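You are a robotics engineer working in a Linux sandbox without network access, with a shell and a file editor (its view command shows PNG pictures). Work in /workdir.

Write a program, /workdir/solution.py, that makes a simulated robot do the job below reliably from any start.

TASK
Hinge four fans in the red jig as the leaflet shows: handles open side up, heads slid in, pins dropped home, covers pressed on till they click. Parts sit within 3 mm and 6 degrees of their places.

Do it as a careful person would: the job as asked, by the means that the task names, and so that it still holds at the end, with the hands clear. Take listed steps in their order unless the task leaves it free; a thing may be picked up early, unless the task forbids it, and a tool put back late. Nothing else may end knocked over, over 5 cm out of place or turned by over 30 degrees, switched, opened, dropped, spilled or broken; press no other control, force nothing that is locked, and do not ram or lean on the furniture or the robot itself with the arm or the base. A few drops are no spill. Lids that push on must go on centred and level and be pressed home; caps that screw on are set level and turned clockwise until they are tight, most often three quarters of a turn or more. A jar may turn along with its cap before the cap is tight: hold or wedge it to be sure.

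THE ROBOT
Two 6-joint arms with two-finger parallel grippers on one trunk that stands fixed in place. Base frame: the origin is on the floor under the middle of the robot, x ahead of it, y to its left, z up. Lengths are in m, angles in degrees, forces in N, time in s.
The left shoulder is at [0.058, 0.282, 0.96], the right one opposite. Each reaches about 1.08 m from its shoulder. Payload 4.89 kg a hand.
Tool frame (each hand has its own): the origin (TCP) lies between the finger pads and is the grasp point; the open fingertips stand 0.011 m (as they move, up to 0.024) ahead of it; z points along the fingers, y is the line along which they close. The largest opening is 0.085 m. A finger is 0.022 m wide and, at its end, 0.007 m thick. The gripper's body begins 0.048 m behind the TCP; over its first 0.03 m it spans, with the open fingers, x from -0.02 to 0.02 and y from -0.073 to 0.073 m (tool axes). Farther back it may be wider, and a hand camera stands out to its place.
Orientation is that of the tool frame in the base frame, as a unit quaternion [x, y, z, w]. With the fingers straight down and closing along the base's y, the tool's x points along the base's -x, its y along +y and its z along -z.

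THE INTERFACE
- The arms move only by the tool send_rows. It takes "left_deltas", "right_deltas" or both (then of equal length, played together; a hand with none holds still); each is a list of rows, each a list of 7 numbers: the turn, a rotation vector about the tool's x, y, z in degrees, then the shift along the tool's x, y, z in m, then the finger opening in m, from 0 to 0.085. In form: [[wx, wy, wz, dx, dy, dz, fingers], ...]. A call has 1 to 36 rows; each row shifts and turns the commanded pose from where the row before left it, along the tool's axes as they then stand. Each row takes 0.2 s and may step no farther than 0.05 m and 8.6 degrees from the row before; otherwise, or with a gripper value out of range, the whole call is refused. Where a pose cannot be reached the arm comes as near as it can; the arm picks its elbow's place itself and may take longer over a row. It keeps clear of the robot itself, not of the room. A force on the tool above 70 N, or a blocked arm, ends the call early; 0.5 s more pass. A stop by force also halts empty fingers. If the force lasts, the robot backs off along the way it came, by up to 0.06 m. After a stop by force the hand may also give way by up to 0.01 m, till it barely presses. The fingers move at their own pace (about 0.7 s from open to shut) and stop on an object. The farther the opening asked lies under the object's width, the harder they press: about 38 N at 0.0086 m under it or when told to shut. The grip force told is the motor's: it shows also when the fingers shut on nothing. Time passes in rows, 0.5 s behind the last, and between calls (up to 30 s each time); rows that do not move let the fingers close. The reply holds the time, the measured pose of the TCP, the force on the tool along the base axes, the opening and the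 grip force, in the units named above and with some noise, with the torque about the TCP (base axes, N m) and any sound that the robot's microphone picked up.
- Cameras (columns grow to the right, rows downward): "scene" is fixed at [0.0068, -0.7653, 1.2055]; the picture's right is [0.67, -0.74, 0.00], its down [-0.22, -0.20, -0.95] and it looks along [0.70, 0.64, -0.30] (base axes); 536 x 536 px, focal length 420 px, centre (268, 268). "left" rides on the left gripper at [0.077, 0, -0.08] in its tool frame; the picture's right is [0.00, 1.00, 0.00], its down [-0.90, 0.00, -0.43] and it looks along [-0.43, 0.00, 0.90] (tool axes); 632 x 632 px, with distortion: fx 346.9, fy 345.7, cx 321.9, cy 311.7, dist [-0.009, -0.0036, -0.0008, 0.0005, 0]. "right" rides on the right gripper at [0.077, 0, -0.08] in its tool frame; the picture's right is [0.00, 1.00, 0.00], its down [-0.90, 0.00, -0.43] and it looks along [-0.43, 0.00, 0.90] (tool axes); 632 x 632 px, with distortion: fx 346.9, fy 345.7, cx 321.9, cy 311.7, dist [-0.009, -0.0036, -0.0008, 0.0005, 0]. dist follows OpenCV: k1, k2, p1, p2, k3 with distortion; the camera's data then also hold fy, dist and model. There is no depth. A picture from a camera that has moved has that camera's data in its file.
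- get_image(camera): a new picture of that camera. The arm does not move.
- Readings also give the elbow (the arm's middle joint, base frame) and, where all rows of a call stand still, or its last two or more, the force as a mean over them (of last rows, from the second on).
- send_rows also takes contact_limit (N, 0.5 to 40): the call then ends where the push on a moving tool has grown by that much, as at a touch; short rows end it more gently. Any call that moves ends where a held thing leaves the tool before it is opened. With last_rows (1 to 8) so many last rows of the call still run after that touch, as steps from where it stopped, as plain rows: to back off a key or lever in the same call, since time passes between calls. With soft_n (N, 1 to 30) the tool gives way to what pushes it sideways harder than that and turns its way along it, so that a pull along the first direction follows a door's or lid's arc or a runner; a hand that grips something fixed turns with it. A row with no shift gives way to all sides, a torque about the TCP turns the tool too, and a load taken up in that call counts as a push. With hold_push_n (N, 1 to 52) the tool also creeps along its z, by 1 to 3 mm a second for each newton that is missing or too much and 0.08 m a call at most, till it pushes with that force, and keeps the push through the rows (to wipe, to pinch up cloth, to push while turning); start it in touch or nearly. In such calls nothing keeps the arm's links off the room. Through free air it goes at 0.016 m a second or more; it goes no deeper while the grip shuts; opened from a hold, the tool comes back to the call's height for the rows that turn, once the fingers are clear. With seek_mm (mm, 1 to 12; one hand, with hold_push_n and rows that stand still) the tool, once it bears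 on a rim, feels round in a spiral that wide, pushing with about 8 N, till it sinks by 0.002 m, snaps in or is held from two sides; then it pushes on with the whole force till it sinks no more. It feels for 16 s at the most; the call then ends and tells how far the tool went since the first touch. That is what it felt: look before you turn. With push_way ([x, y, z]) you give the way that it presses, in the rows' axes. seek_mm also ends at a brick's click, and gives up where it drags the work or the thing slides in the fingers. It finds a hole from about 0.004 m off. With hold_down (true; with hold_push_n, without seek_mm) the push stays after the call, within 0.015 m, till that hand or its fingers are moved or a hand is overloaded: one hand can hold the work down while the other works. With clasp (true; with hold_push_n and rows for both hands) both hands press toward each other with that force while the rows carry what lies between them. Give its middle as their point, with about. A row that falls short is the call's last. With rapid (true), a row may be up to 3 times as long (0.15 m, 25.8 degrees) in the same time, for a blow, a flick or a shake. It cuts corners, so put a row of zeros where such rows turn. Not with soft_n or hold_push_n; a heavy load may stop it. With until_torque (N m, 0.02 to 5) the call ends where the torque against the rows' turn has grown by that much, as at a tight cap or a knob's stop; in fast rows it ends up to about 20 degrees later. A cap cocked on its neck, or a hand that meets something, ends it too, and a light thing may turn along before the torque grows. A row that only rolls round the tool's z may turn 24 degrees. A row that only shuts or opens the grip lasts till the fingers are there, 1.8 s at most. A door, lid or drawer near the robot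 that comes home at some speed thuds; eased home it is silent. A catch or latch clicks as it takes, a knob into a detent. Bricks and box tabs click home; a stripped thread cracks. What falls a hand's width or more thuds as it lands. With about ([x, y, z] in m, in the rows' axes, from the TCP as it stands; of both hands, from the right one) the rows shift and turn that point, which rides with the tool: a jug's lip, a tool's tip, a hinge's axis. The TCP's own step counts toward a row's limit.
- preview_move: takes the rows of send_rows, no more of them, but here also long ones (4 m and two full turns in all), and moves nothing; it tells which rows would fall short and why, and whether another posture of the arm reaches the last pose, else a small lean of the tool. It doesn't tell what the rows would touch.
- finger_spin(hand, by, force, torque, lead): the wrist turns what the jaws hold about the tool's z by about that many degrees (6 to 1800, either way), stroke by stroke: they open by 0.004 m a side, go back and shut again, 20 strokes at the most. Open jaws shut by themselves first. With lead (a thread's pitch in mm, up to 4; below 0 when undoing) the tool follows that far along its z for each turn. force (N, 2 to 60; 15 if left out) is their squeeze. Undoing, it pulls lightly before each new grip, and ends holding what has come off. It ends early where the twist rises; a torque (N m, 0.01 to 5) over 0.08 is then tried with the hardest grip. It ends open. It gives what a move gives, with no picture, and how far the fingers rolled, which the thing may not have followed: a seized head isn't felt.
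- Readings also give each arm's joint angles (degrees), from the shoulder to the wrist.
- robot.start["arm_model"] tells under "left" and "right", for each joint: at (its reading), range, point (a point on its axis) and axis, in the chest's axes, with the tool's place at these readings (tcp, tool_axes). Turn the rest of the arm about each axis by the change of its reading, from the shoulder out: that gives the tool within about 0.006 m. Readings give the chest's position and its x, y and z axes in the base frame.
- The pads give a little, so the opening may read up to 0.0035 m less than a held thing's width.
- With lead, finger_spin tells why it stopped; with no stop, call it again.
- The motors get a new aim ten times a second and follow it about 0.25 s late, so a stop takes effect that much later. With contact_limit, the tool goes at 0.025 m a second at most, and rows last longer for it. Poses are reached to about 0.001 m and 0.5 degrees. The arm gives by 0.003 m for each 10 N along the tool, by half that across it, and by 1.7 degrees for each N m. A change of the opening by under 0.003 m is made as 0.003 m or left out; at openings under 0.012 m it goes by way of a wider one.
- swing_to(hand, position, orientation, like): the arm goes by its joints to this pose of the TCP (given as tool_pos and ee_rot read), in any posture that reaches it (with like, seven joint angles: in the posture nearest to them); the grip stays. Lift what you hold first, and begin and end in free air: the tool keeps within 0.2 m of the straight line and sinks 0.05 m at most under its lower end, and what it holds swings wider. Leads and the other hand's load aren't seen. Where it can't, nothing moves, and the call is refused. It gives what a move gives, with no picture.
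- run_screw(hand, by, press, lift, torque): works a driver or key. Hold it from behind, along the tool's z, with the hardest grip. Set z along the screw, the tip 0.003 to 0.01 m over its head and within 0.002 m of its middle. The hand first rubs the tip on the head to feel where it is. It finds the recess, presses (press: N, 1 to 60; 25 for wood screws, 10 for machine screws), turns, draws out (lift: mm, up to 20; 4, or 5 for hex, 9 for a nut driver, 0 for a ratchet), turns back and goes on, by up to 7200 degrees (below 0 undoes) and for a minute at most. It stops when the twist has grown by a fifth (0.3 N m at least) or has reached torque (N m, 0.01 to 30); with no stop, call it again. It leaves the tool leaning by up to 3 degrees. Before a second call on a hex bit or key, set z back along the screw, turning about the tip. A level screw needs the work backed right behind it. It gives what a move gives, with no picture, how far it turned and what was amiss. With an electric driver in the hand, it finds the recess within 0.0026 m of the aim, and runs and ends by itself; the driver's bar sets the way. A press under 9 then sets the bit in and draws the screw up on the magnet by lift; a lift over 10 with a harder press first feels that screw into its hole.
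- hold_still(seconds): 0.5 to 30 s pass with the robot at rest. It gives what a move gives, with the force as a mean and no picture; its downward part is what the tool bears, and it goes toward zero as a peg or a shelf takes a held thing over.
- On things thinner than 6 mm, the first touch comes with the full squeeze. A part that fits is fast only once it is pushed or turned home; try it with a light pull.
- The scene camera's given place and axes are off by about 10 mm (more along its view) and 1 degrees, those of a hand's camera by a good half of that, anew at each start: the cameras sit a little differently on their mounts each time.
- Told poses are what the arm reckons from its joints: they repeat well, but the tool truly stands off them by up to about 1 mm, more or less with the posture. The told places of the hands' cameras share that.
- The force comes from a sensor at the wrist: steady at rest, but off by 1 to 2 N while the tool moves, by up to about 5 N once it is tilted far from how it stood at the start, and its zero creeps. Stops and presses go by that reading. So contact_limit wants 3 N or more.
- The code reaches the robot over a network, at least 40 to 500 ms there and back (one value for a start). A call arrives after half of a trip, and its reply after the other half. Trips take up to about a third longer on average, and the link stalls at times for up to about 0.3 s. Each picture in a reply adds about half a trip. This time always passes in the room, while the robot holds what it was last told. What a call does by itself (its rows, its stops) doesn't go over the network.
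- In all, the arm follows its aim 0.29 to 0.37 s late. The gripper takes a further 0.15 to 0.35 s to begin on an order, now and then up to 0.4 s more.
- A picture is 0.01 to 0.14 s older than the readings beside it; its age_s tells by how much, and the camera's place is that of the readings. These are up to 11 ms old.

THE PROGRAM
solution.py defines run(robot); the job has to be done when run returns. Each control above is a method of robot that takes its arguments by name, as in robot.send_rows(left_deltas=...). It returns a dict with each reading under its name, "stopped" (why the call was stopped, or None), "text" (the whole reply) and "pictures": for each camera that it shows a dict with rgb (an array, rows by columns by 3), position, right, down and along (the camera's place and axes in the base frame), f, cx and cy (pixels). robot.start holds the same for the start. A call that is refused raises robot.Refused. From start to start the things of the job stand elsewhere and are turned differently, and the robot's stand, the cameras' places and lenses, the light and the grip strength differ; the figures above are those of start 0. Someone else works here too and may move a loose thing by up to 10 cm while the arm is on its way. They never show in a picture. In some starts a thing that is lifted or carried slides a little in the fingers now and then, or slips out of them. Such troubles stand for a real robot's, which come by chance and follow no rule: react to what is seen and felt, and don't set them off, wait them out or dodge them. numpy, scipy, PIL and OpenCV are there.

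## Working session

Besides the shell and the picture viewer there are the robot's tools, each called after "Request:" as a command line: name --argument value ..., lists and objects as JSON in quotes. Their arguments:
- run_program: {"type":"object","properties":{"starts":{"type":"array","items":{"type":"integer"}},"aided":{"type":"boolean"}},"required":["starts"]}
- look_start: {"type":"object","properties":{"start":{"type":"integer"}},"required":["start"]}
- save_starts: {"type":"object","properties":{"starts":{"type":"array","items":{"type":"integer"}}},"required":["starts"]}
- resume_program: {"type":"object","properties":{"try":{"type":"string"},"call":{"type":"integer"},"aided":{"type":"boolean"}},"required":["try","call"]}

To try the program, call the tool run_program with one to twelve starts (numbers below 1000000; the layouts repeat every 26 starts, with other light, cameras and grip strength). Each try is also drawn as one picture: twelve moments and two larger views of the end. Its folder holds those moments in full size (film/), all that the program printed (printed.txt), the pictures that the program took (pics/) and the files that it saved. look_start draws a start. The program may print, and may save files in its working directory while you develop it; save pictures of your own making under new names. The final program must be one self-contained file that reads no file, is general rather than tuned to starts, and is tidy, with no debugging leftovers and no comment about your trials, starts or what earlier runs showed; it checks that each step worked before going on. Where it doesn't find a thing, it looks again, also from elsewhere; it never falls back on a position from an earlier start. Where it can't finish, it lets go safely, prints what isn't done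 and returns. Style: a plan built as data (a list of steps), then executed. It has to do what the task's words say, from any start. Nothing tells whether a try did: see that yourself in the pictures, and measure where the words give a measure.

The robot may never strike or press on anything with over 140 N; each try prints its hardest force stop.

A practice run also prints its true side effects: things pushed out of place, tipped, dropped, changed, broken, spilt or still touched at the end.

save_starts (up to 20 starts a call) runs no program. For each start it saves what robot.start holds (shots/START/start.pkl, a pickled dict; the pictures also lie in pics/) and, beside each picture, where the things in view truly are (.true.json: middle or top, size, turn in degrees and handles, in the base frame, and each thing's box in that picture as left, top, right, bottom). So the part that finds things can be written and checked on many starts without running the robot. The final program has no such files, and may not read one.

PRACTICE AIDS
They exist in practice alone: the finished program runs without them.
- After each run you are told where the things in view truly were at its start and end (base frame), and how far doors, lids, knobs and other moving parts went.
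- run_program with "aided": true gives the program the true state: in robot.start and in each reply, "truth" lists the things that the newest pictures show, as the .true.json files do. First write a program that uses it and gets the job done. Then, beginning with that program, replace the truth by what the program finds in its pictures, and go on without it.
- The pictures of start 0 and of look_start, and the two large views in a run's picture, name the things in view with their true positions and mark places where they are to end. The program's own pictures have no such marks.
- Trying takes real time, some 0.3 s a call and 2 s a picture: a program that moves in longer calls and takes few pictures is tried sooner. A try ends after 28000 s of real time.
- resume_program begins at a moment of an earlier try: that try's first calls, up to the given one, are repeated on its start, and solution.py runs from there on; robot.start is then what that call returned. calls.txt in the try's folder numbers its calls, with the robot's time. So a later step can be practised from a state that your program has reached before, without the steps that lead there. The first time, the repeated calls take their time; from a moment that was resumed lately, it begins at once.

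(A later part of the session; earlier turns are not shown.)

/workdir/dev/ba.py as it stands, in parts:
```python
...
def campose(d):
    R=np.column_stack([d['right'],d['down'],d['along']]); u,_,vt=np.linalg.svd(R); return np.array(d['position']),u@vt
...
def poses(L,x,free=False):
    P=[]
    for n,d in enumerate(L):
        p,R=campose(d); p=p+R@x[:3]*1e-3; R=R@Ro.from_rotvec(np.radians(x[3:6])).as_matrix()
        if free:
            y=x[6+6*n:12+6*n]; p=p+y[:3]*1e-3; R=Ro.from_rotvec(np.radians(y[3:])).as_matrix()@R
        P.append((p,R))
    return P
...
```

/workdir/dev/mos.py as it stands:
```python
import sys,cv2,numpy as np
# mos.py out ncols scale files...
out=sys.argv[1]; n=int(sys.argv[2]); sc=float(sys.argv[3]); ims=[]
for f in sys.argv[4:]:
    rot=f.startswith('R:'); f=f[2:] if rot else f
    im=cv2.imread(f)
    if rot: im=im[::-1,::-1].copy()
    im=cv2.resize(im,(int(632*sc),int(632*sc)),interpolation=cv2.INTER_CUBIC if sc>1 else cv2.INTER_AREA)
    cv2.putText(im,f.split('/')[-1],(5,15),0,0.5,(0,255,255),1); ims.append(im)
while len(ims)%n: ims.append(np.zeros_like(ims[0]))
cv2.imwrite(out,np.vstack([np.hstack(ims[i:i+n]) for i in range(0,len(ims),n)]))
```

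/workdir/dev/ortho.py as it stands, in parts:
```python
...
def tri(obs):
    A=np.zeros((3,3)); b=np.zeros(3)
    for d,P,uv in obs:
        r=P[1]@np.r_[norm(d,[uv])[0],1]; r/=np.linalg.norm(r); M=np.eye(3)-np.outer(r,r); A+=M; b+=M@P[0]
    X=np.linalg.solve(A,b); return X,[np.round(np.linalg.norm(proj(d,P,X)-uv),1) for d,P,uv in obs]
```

View /workdir/dev/o.png

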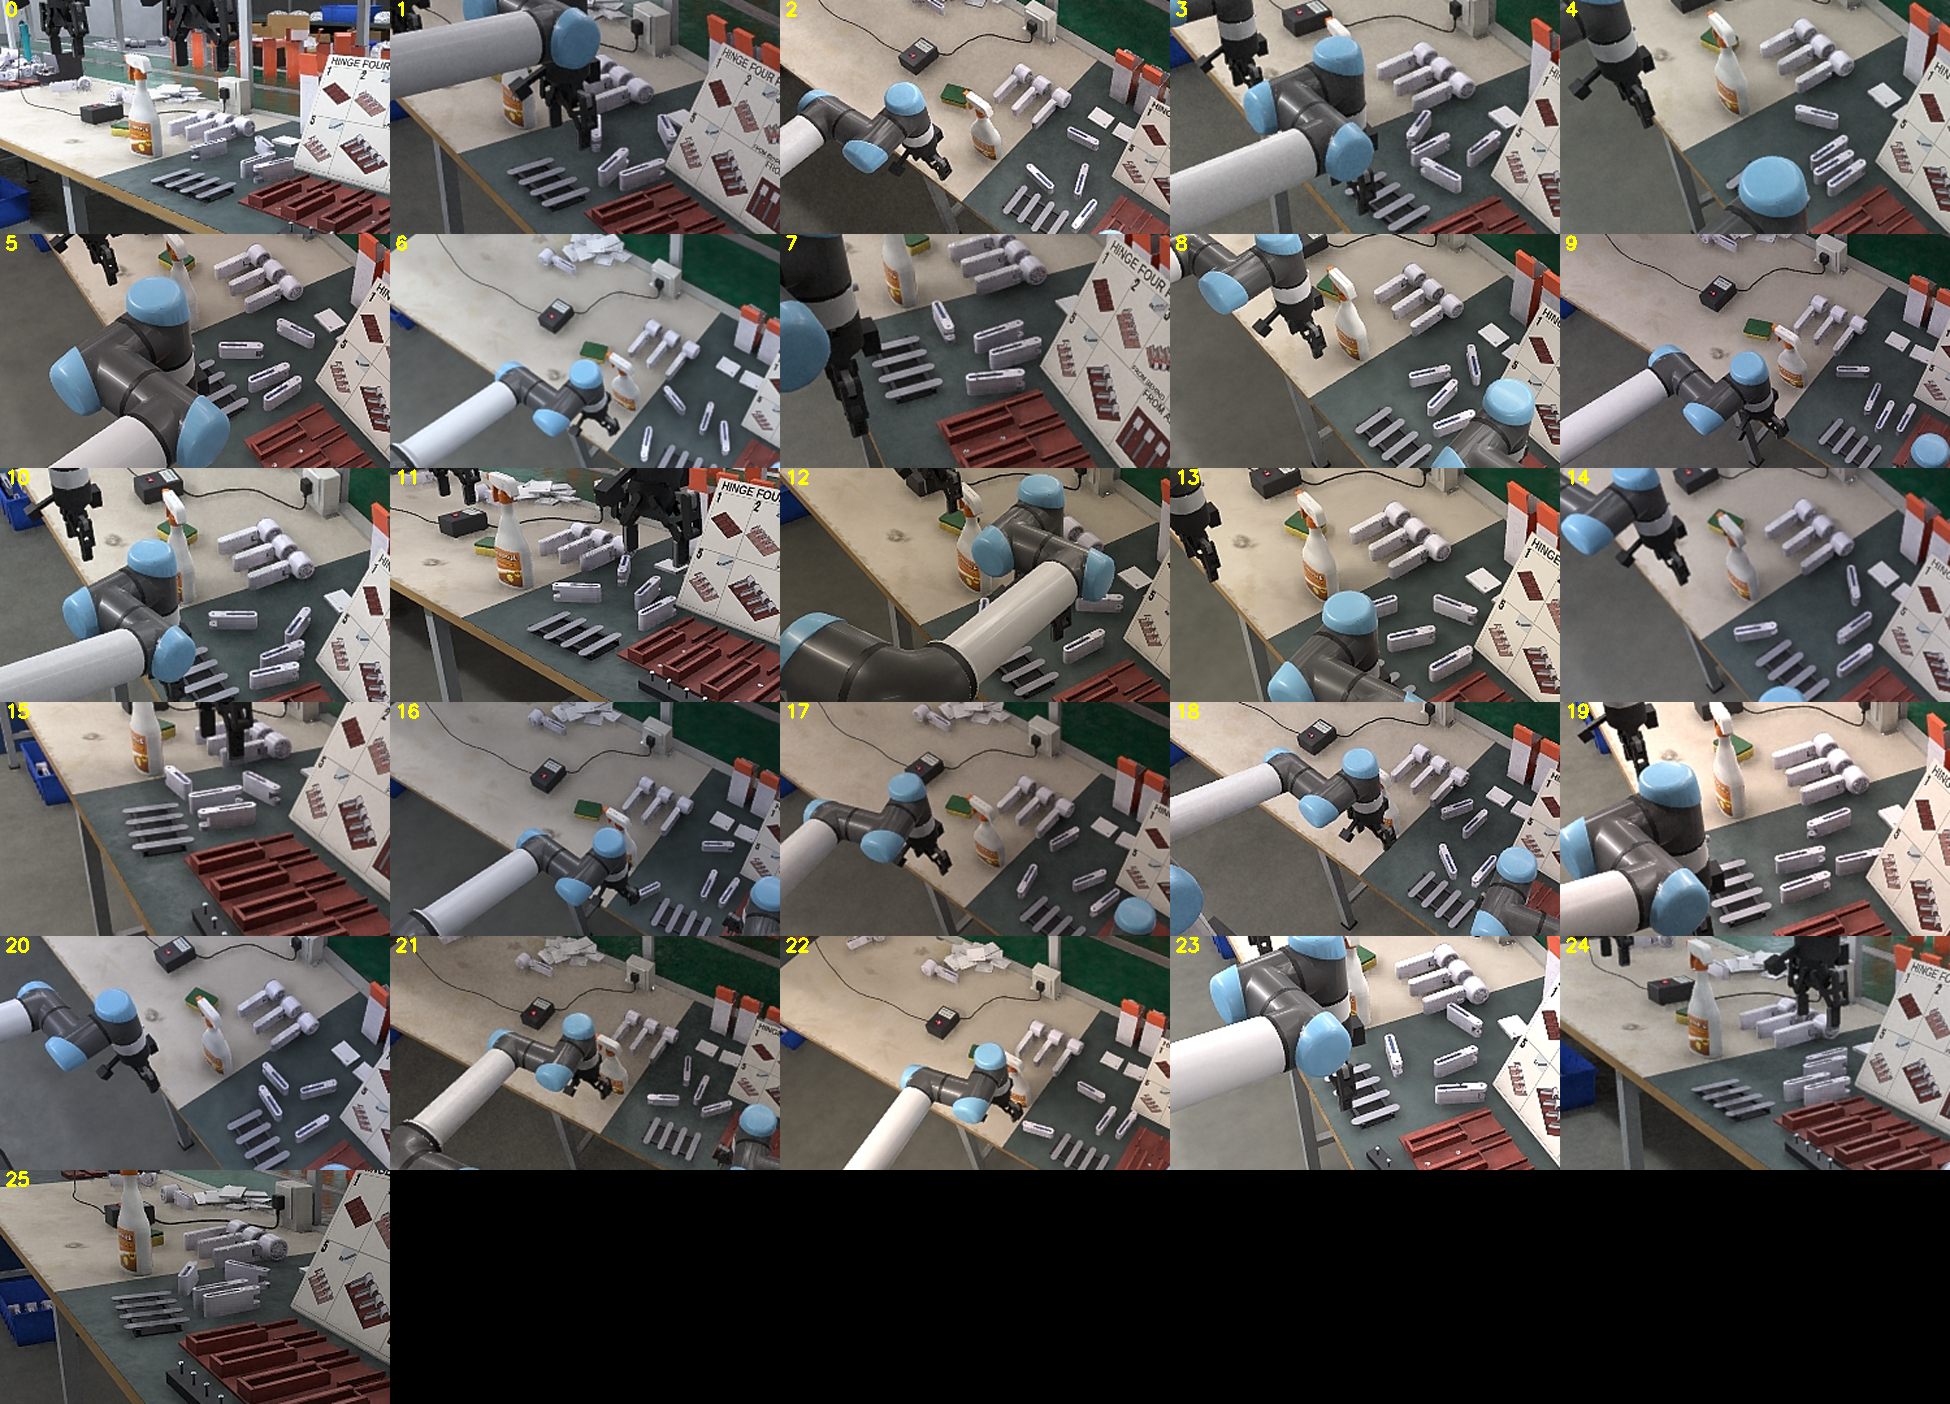

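```bash
cd /workdir; python3 dev/mos.py dev/o.png 3 1 R:runs/004_start0/v_leaf2.png R:runs/004_start0/v_leaf4.png R:runs/004_start0/v_leaf5.png R:runs/007_start0/v_p2.png R:runs/007_start0/v_p4.png R:runs/007_start0/v_c8.png; cat start0/pics/000_left.json; cat runs/007_start0/solution.py | tail -70
```

```text
{"position": [0.4664, 0.2807, 1.1597], "right": [-0.001, 1.0, -0.0017], "down": [0.9015, 0.0017, 0.4329], "along": [0.4329, -0.0011, -0.9015], "f": 346.9, "cx": 321.9, "cy": 311.7, "fy": 345.7, "dist": [-0.009, -0.0036, -0.0008, 0.0005, 0], "model": "radial", "age_s": 0.117}        s.r=robot; s.last=robot.start; s.grip={h:float(min(0.085,robot.start[h+'_grip_width'])) for h in('left','right')}; s.log=[]
    def pose(s,h):
        return np.array(s.last[h+'_tool_pos']),Ro.from_quat(s.last[h+'_ee_rot']).as_matrix()
    def rows(s,h,p1,R1,g,step=0.04,astep=8.0):
        p0,R0=s.pose(h); p1=np.array(p1,float)
        w=Ro.from_matrix(R0.T@R1).as_rotvec()
        n=max(1,int(np.ceil(max(np.linalg.norm(p1-p0)/step,np.degrees(np.linalg.norm(w))/astep))))
        out=[]
        for i in range(n):
            Ri=R0@Ro.from_rotvec(w*i/n).as_matrix()
            out.append([*np.degrees(w/n),*(Ri.T@(p1-p0)/n),g])
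        return [[float(x) for x in r] for r in out]
    def go(s,h,p,R,g=None,step=0.04,rest=0,verbose=True,**kw):
        if g is not None: s.grip[h]=g
        rows=s.rows(h,p,R,s.grip[h],step)+[[0,0,0,0,0,0,s.grip[h]]]*rest
        for i in range(0,len(rows),36):
            s.last=s.r.send_rows(**{h+'_deltas':rows[i:i+36]},**kw)
            if s.last['stopped']: break
        q,Rq=s.pose(h)
        if verbose: print('go',h,np.array(p),'err mm',(q-p)*1000,'deg',np.degrees(Ro.from_matrix(Rq@R.T).as_rotvec()),'F',s.last[h+'_ft_force'],'w',s.last[h+'_grip_width'],s.last['stopped'],'t',s.last['t'],list(s.last['pictures']))
        return s.last
    def snap(s,h,name):
        r=s.r.get_image(camera=h)
        d=dict(r['pictures'][h]); d['tool']=s.pose(h) if h!='scene' else None; d['name']=name; d['truth']=r.get('truth'); d['keys']=list(r)
        if h+'_tool_pos' in r: d['tool2']=(r[h+'_tool_pos'],r[h+'_ee_rot'])
        s.log.append(d); cv2.imwrite(f'v_{name}.png',d['rgb'][:,:,::-1])
        return d
    def save(s): pickle.dump(s.log,open('log.pkl','wb'))
    def cam_to(s,h,c,R,**kw):
        return s.go(h,np.array(c)-R@CAM_T,R,**kw)
def run(robot):
    import builtins; f=open('out.txt','w'); global print
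    print=lambda *a,**k: builtins.print(*a,file=f,flush=True)
    b=Bot(robot)
    def look(h,t,dist,tilt,yaw,name,g=None):
        R=rz(yaw)@ry(-tilt)@DOWN; al=R@np.array([-0.43,0,0.903])
        b.cam_to(h,np.array(t)-al*dist,R,g=g,rest=2); b.snap(h,name)
    b.go('right',[0.55,-0.45,1.08],DOWN)
    J=np.array([0.81,-0.09,0.765])
    look('left',J,0.30,0,0,'j0'); look('left',J,0.25,15,-30,'j1'); look('left',J,0.25,10,-90,'j2'); look('left',J,0.25,10,-140,'j3'); look('left',J,0.25,0,-45,'j4'); look('left',J+[-.03,.05,0],0.25,-10,60,'j5')
    H=np.array([0.918,0.305,0.79])
    b.go('left',[0.8,0.15,1.0],DOWN)
    look('left',H,0.15,0,0,'h0'); look('left',H+[-.03,0,0],0.14,-15,0,'h1'); look('left',H+[-.04,0,0],0.14,30,0,'h2'); look('left',H+[-.02,0,0],0.15,25,45,'h3'); look('left',H+[-.02,0,0],0.15,25,80,'h4');look('left',H+[-.03,0,0],0.14,-10,80,'h5')
    H=np.array([0.914,0.118,0.79])
    look('left',H,0.17,0,0,'h6'); look('left',H,0.15,20,-80,'h7'); look('left',H,0.15,0,-45,'h8')
    C=np.array([0.736,0.178,0.777])
    look('left',C,0.2,0,0,'c0'); look('left',C,0.14,-20,0,'c1'); look('left',C+[-.04,0,0],0.14,30,0,'c2');look('left',C,0.16,20,-90,'c3'); look('left',C,0.16,0,-60,'c4')
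    R=rz(2)@DOWN
    b.go('left',[0.736,0.178,0.85],R,g=0.034,rest=3); b.snap('left','c5')
    b.go('left',[0.736,0.178,0.7935],R,step=0.01,contact_limit=8); b.snap('left','c6')
    b.go('left',[0.736,0.178,0.7935],R,g=0.017,rest=5); print(b.last['text']); b.snap('left','c7')
    b.go('left',[0.736,0.178,0.85],R,rest=1); b.snap('left','c8')
    b.go('left',[0.62,0.15,1.05],R,rest=1)
    b.go('left',[0.62,0.05,1.05],rx(-70)@DOWN,rest=2); b.snap('left','c9')
    look('right',[0.62,0.03,1.045],0.18,65,90,'u0'); look('right',[0.62,0.03,1.045],0.16,35,90,'u1'); look('right',[0.62,0.03,1.045],0.18,10,90,'u2')
    b.go('right',[0.60,-0.3,1.08],DOWN)
    b.go('left',[0.62,0.15,1.05],R,rest=1)
    b.go('left',[0.736,0.178,0.85],R,rest=1); b.snap('left','c10')
    b.go('left',[0.736,0.178,0.7935],R,step=0.01,contact_limit=6)
    b.go('left',b.pose('left')[0],R,g=0.034,rest=4)
    b.go('left',[0.736,0.178,0.95],R,rest=1)
    # pin
    b.go('right',[0.691,-0.224,0.85],DOWN,g=0.025,rest=3); b.snap('right','p0')
    b.go('right',[0.691,-0.224,0.812],DOWN,step=0.01,contact_limit=8); b.snap('right','p1')
    b.go('right',[0.691,-0.224,0.812],DOWN,g=0.0,rest=6); print(b.last['text']); b.snap('right','p2')
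    b.go('right',[0.691,-0.224,0.86],DOWN,step=0.01,rest=2); b.snap('right','p3')
    b.go('right',[0.691,-0.124,0.95],DOWN,rest=2); b.snap('right','p4')
    look('left',[0.691,-0.124,0.925],0.17,55,-90,'p5')
    b.go('right',[0.691,-0.124,0.95],rz(90)@DOWN,rest=2); b.snap('left','p6')
    b.save()
```

View /workdir/dev/o.png

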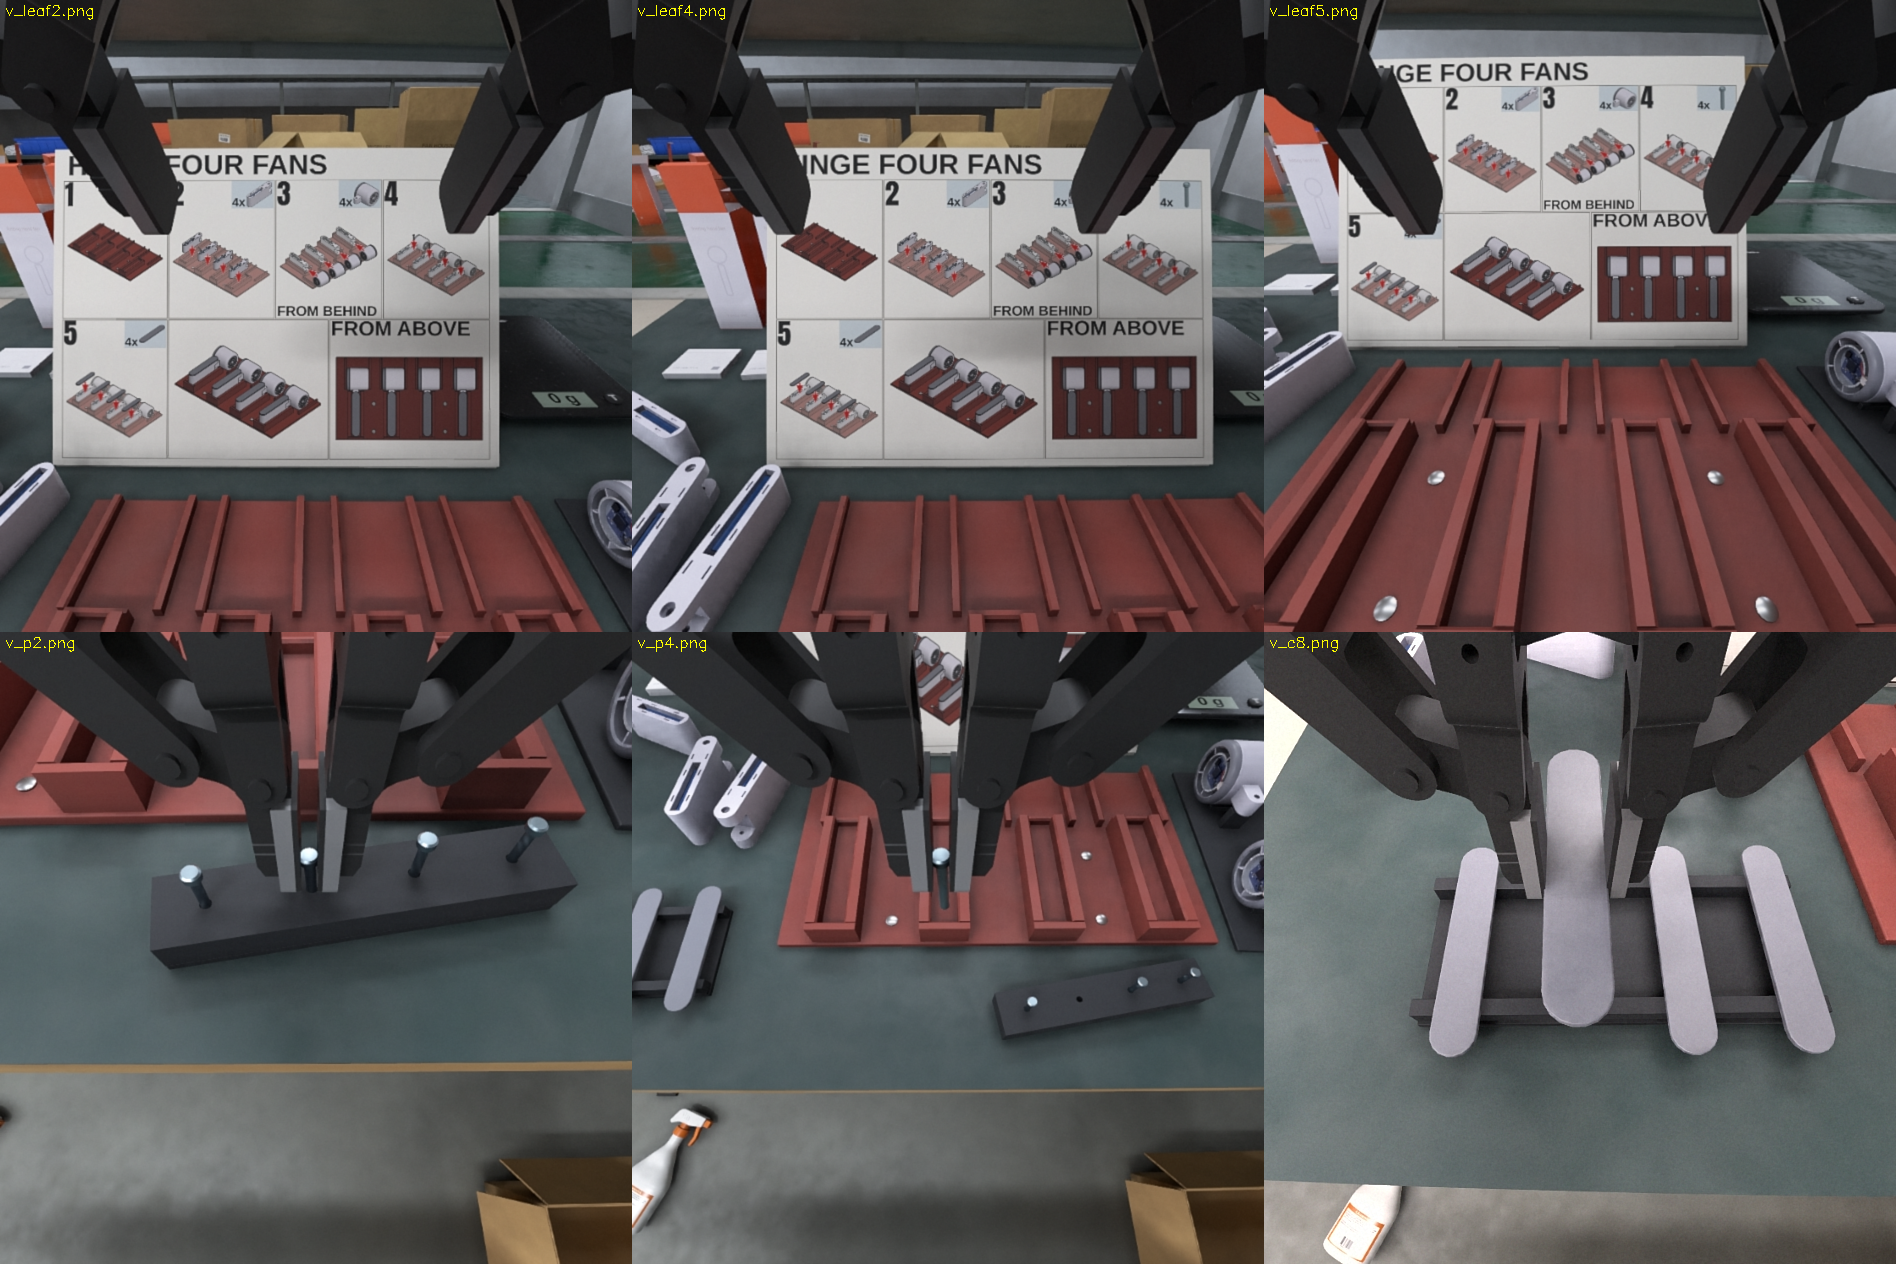

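```bash
cd /workdir; cat > dev/t.py <<'E'
import sys; sys.path.insert(0,'dev')
from ortho import *
L=pickle.load(open('runs/004_start0/log.pkl','rb')); XR=np.array([-0.1306,-3.535,5.012,0.0862,0.0655,0.1491])
P=poses(L,XR); N={d['name']:(d,p) for d,p in zip(L,P)}
def T(**k): 
    X,e=tri([(*N[n],631-np.array(v,float)) for n,v in k.items()]); print((X-[.8094,-.1705,.76])*1000,e)
T(leaf2=(53,465),leaf4=(135,465),leaf5=(75,346),leaf1=(106,357))
T(leaf2=(499,466),leaf4=(581,465),leaf5=(483,345),leaf3=(411,466),leaf1=(459,356))
T(leaf4=(578,149),leaf5=(481,57),leaf3=(410,150),leaf1=(476,82))
for s in range(0,26,3):
    d=pickle.load(open(f'shots/{s}/start.pkl','rb'))
    for h in('left','right'):
        p,R=campose(d['pictures'][h]); tp=np.array(d[h+'_tool_pos']); tR=Ro.from_quat(d[h+'_ee_rot']).as_matrix()
        print(s,h,tR.T@(p-tp),(tR.T@R)[:,2],d['pictures'][h]['f'],d['pictures'][h]['cx'],d['pictures'][h]['dist'],d['chest position'],d['arm_model'][h]['point'][0])
print(d['arm_model']['left'])
E
python3 dev/t.py
```

```text
[178.7632 244.2338   6.0142] [np.float64(1.0), np.float64(0.7), np.float64(0.3), np.float64(0.4)]
[ 177.7203 -175.5766    6.1136] [np.float64(0.5), np.float64(1.1), np.float64(0.3), np.float64(1.1), np.float64(1.4)]
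[ 328.9017 -176.7397  265.1894] [np.float64(0.5), np.float64(0.6), np.float64(0.7), np.float64(0.2)]
0 left [ 0.077  -0.     -0.0796] [-0.4293 -0.0002  0.9032] 346.9 321.9 [-0.009  -0.0036 -0.0008  0.0005  0.    ] [0.0001, 0.0001, 0.9601] [0.06, 0.42, 0.0]
0 right [ 0.0766  0.0003 -0.08  ] [-0.43   -0.0006  0.9028] 346.9 321.9 [-0.009  -0.0036 -0.0008  0.0005  0.    ] [0.0001, 0.0001, 0.9601] [0.06, -0.42, 0.0]
3 left [ 0.0771  0.0003 -0.0794] [-0.4293 -0.0001  0.9032] 346.9 321.9 [-0.009  -0.0036 -0.0008  0.0005  0.    ] [-0.0, -0.0001, 0.9599] [0.06, 0.42, 0.0]
3 right [ 0.0775  0.0001 -0.0795] [-0.4308 -0.0002  0.9024] 346.9 321.9 [-0.009  -0.0036 -0.0008  0.0005  0.    ] [-0.0, -0.0001, 0.9599] [0.06, -0.42, 0.0]
6 left [ 0.0768 -0.0005 -0.0791] [-0.4304 -0.0008  0.9026] 346.9 321.9 [-0.009  -0.0036 -0.0008  0.0005  0.    ] [0.0001, 0.0001, 0.9599] [0.06, 0.42, 0.0]
6 right [ 0.0768 -0.0003 -0.0791] [-0.4299 -0.0008  0.9029] 346.9 321.9 [-0.009  -0.0036 -0.0008  0.0005  0.    ] [0.0001, 0.0001, 0.9599] [0.06, -0.42, 0.0]
9 left [ 0.0773  0.0001 -0.0788] [-0.4288  0.0011  0.9034] 346.9 321.9 [-0.009  -0.0036 -0.0008  0.0005  0.    ] [-0.0001, 0.0001, 0.96] [0.06, 0.42, 0.0]
9 right [ 0.0785  0.0002 -0.0786] [-0.4295  0.0014  0.9031] 346.9 321.9 [-0.009  -0.0036 -0.0008  0.0005  0.    ] [-0.0001, 0.0001, 0.96] [0.06, -0.42, 0.0]
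12 left [ 0.0773  0.0001 -0.0785] [-0.4319  0.0006  0.9019] 346.9 321.9 [-0.009  -0.0036 -0.0008  0.0005  0.    ] [0.0001, 0.0, 0.9598] [0.06, 0.42, 0.0]
12 right [ 0.0775  0.0001 -0.0793] [-0.4319  0.0016  0.9019] 346.9 321.9 [-0.009  -0.0036 -0.0008  0.0005  0.    ] [0.0001, 0.0, 0.9598] [0.06, -0.42, 0.0]
15 left [ 0.0772  0.0001 -0.0793] [-0.4308 -0.0001  0.9024] 346.9 321.9 [-0.009  -0.0036 -0.0008  0.0005  0.    ] [-0.0002, -0.0, 0.96] [0.06, 0.42, 0.0]
15 right [ 0.0771 -0.0001 -0.0793] [-0.4309 -0.0006  0.9024] 346.9 321.9 [-0.009  -0.0036 -0.0008  0.0005  0.    ] [-0.0002, -0.0, 0.96] [0.06, -0.42, 0.0]
18 left [ 0.0779  0.0001 -0.079 ] [-0.4295 -0.001   0.9031] 346.9 321.9 [-0.009  -0.0036 -0.0008  0.0005  0.    ] [-0.0, 0.0001, 0.96] [0.06, 0.42, 0.0]
18 right [ 0.077   0.0004 -0.0794] [-0.429  -0.0016  0.9033] 346.9 321.9 [-0.009  -0.0036 -0.0008  0.0005  0.    ] [-0.0, 0.0001, 0.96] [0.06, -0.42, 0.0]
21 left [ 0.077   0.0003 -0.0792] [-0.4308  0.0004  0.9024] 346.9 321.9 [-0.009  -0.0036 -0.0008  0.0005  0.    ] [0.0001, 0.0001, 0.9599] [0.06, 0.42, 0.0]
21 right [ 0.0772  0.0001 -0.0794] [-0.4309  0.0015  0.9024] 346.9 321.9 [-0.009  -0.0036 -0.0008  0.0005  0.    ] [0.0001, 0.0001, 0.9599] [0.06, -0.42, 0.0]
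24 left [ 0.0772 -0.0001 -0.0794] [-0.4294 -0.0007  0.9031] 346.9 321.9 [-0.009  -0.0036 -0.0008  0.0005  0.    ] [0.0001, 0.0, 0.96] [0.06, 0.42, 0.0]
24 right [ 0.0771 -0.0005 -0.0795] [-0.4292 -0.0011  0.9032] 346.9 321.9 [-0.009  -0.0036 -0.0008  0.0005  0.    ] [0.0001, 0.0, 0.96] [0.06, -0.42, 0.0]
{'at': [4.96, -3.84, 0.0, 104.54, 100.69, 90.0, 4.96], 'range': [[-170.0, 170.0], [-95.0, 112.0], [0.0, 0.0], [2.0, 164.0], [-66.0, 273.0], [-170.0, 170.0], [-175.0, 175.0]], 'point': [[0.06, 0.42, 0.0], [0.0481, 0.2825, 0.0], [0.0481, 0.2825, 0.0], [0.031, 0.4155, 0.424], [0.4148, 0.3822, 0.3513], [0.4038, 0.2556, 0.3513], [0.5034, 0.247, 0.2513]], 'axis': [[0.0, 0.0, -1.0], [0.0865, 0.9962, 0.0], [0.0, 0.0, 0.0], [0.0865, 0.9962, 0.0], [-0.0865, -0.9962, 0.0], [0.9962, -0.0865, -0.0001], [0.0001, 0.0, 1.0]], 'slides': [False, False, False, False, False, False, False], 'tcp': [0.5034, 0.247, 0.1092], 'tool_axes': [[-1.0, 0.0001, 0.0001], [0.0001, 1.0, 0.0], [-0.0001, 0.0, -1.0]]}
```

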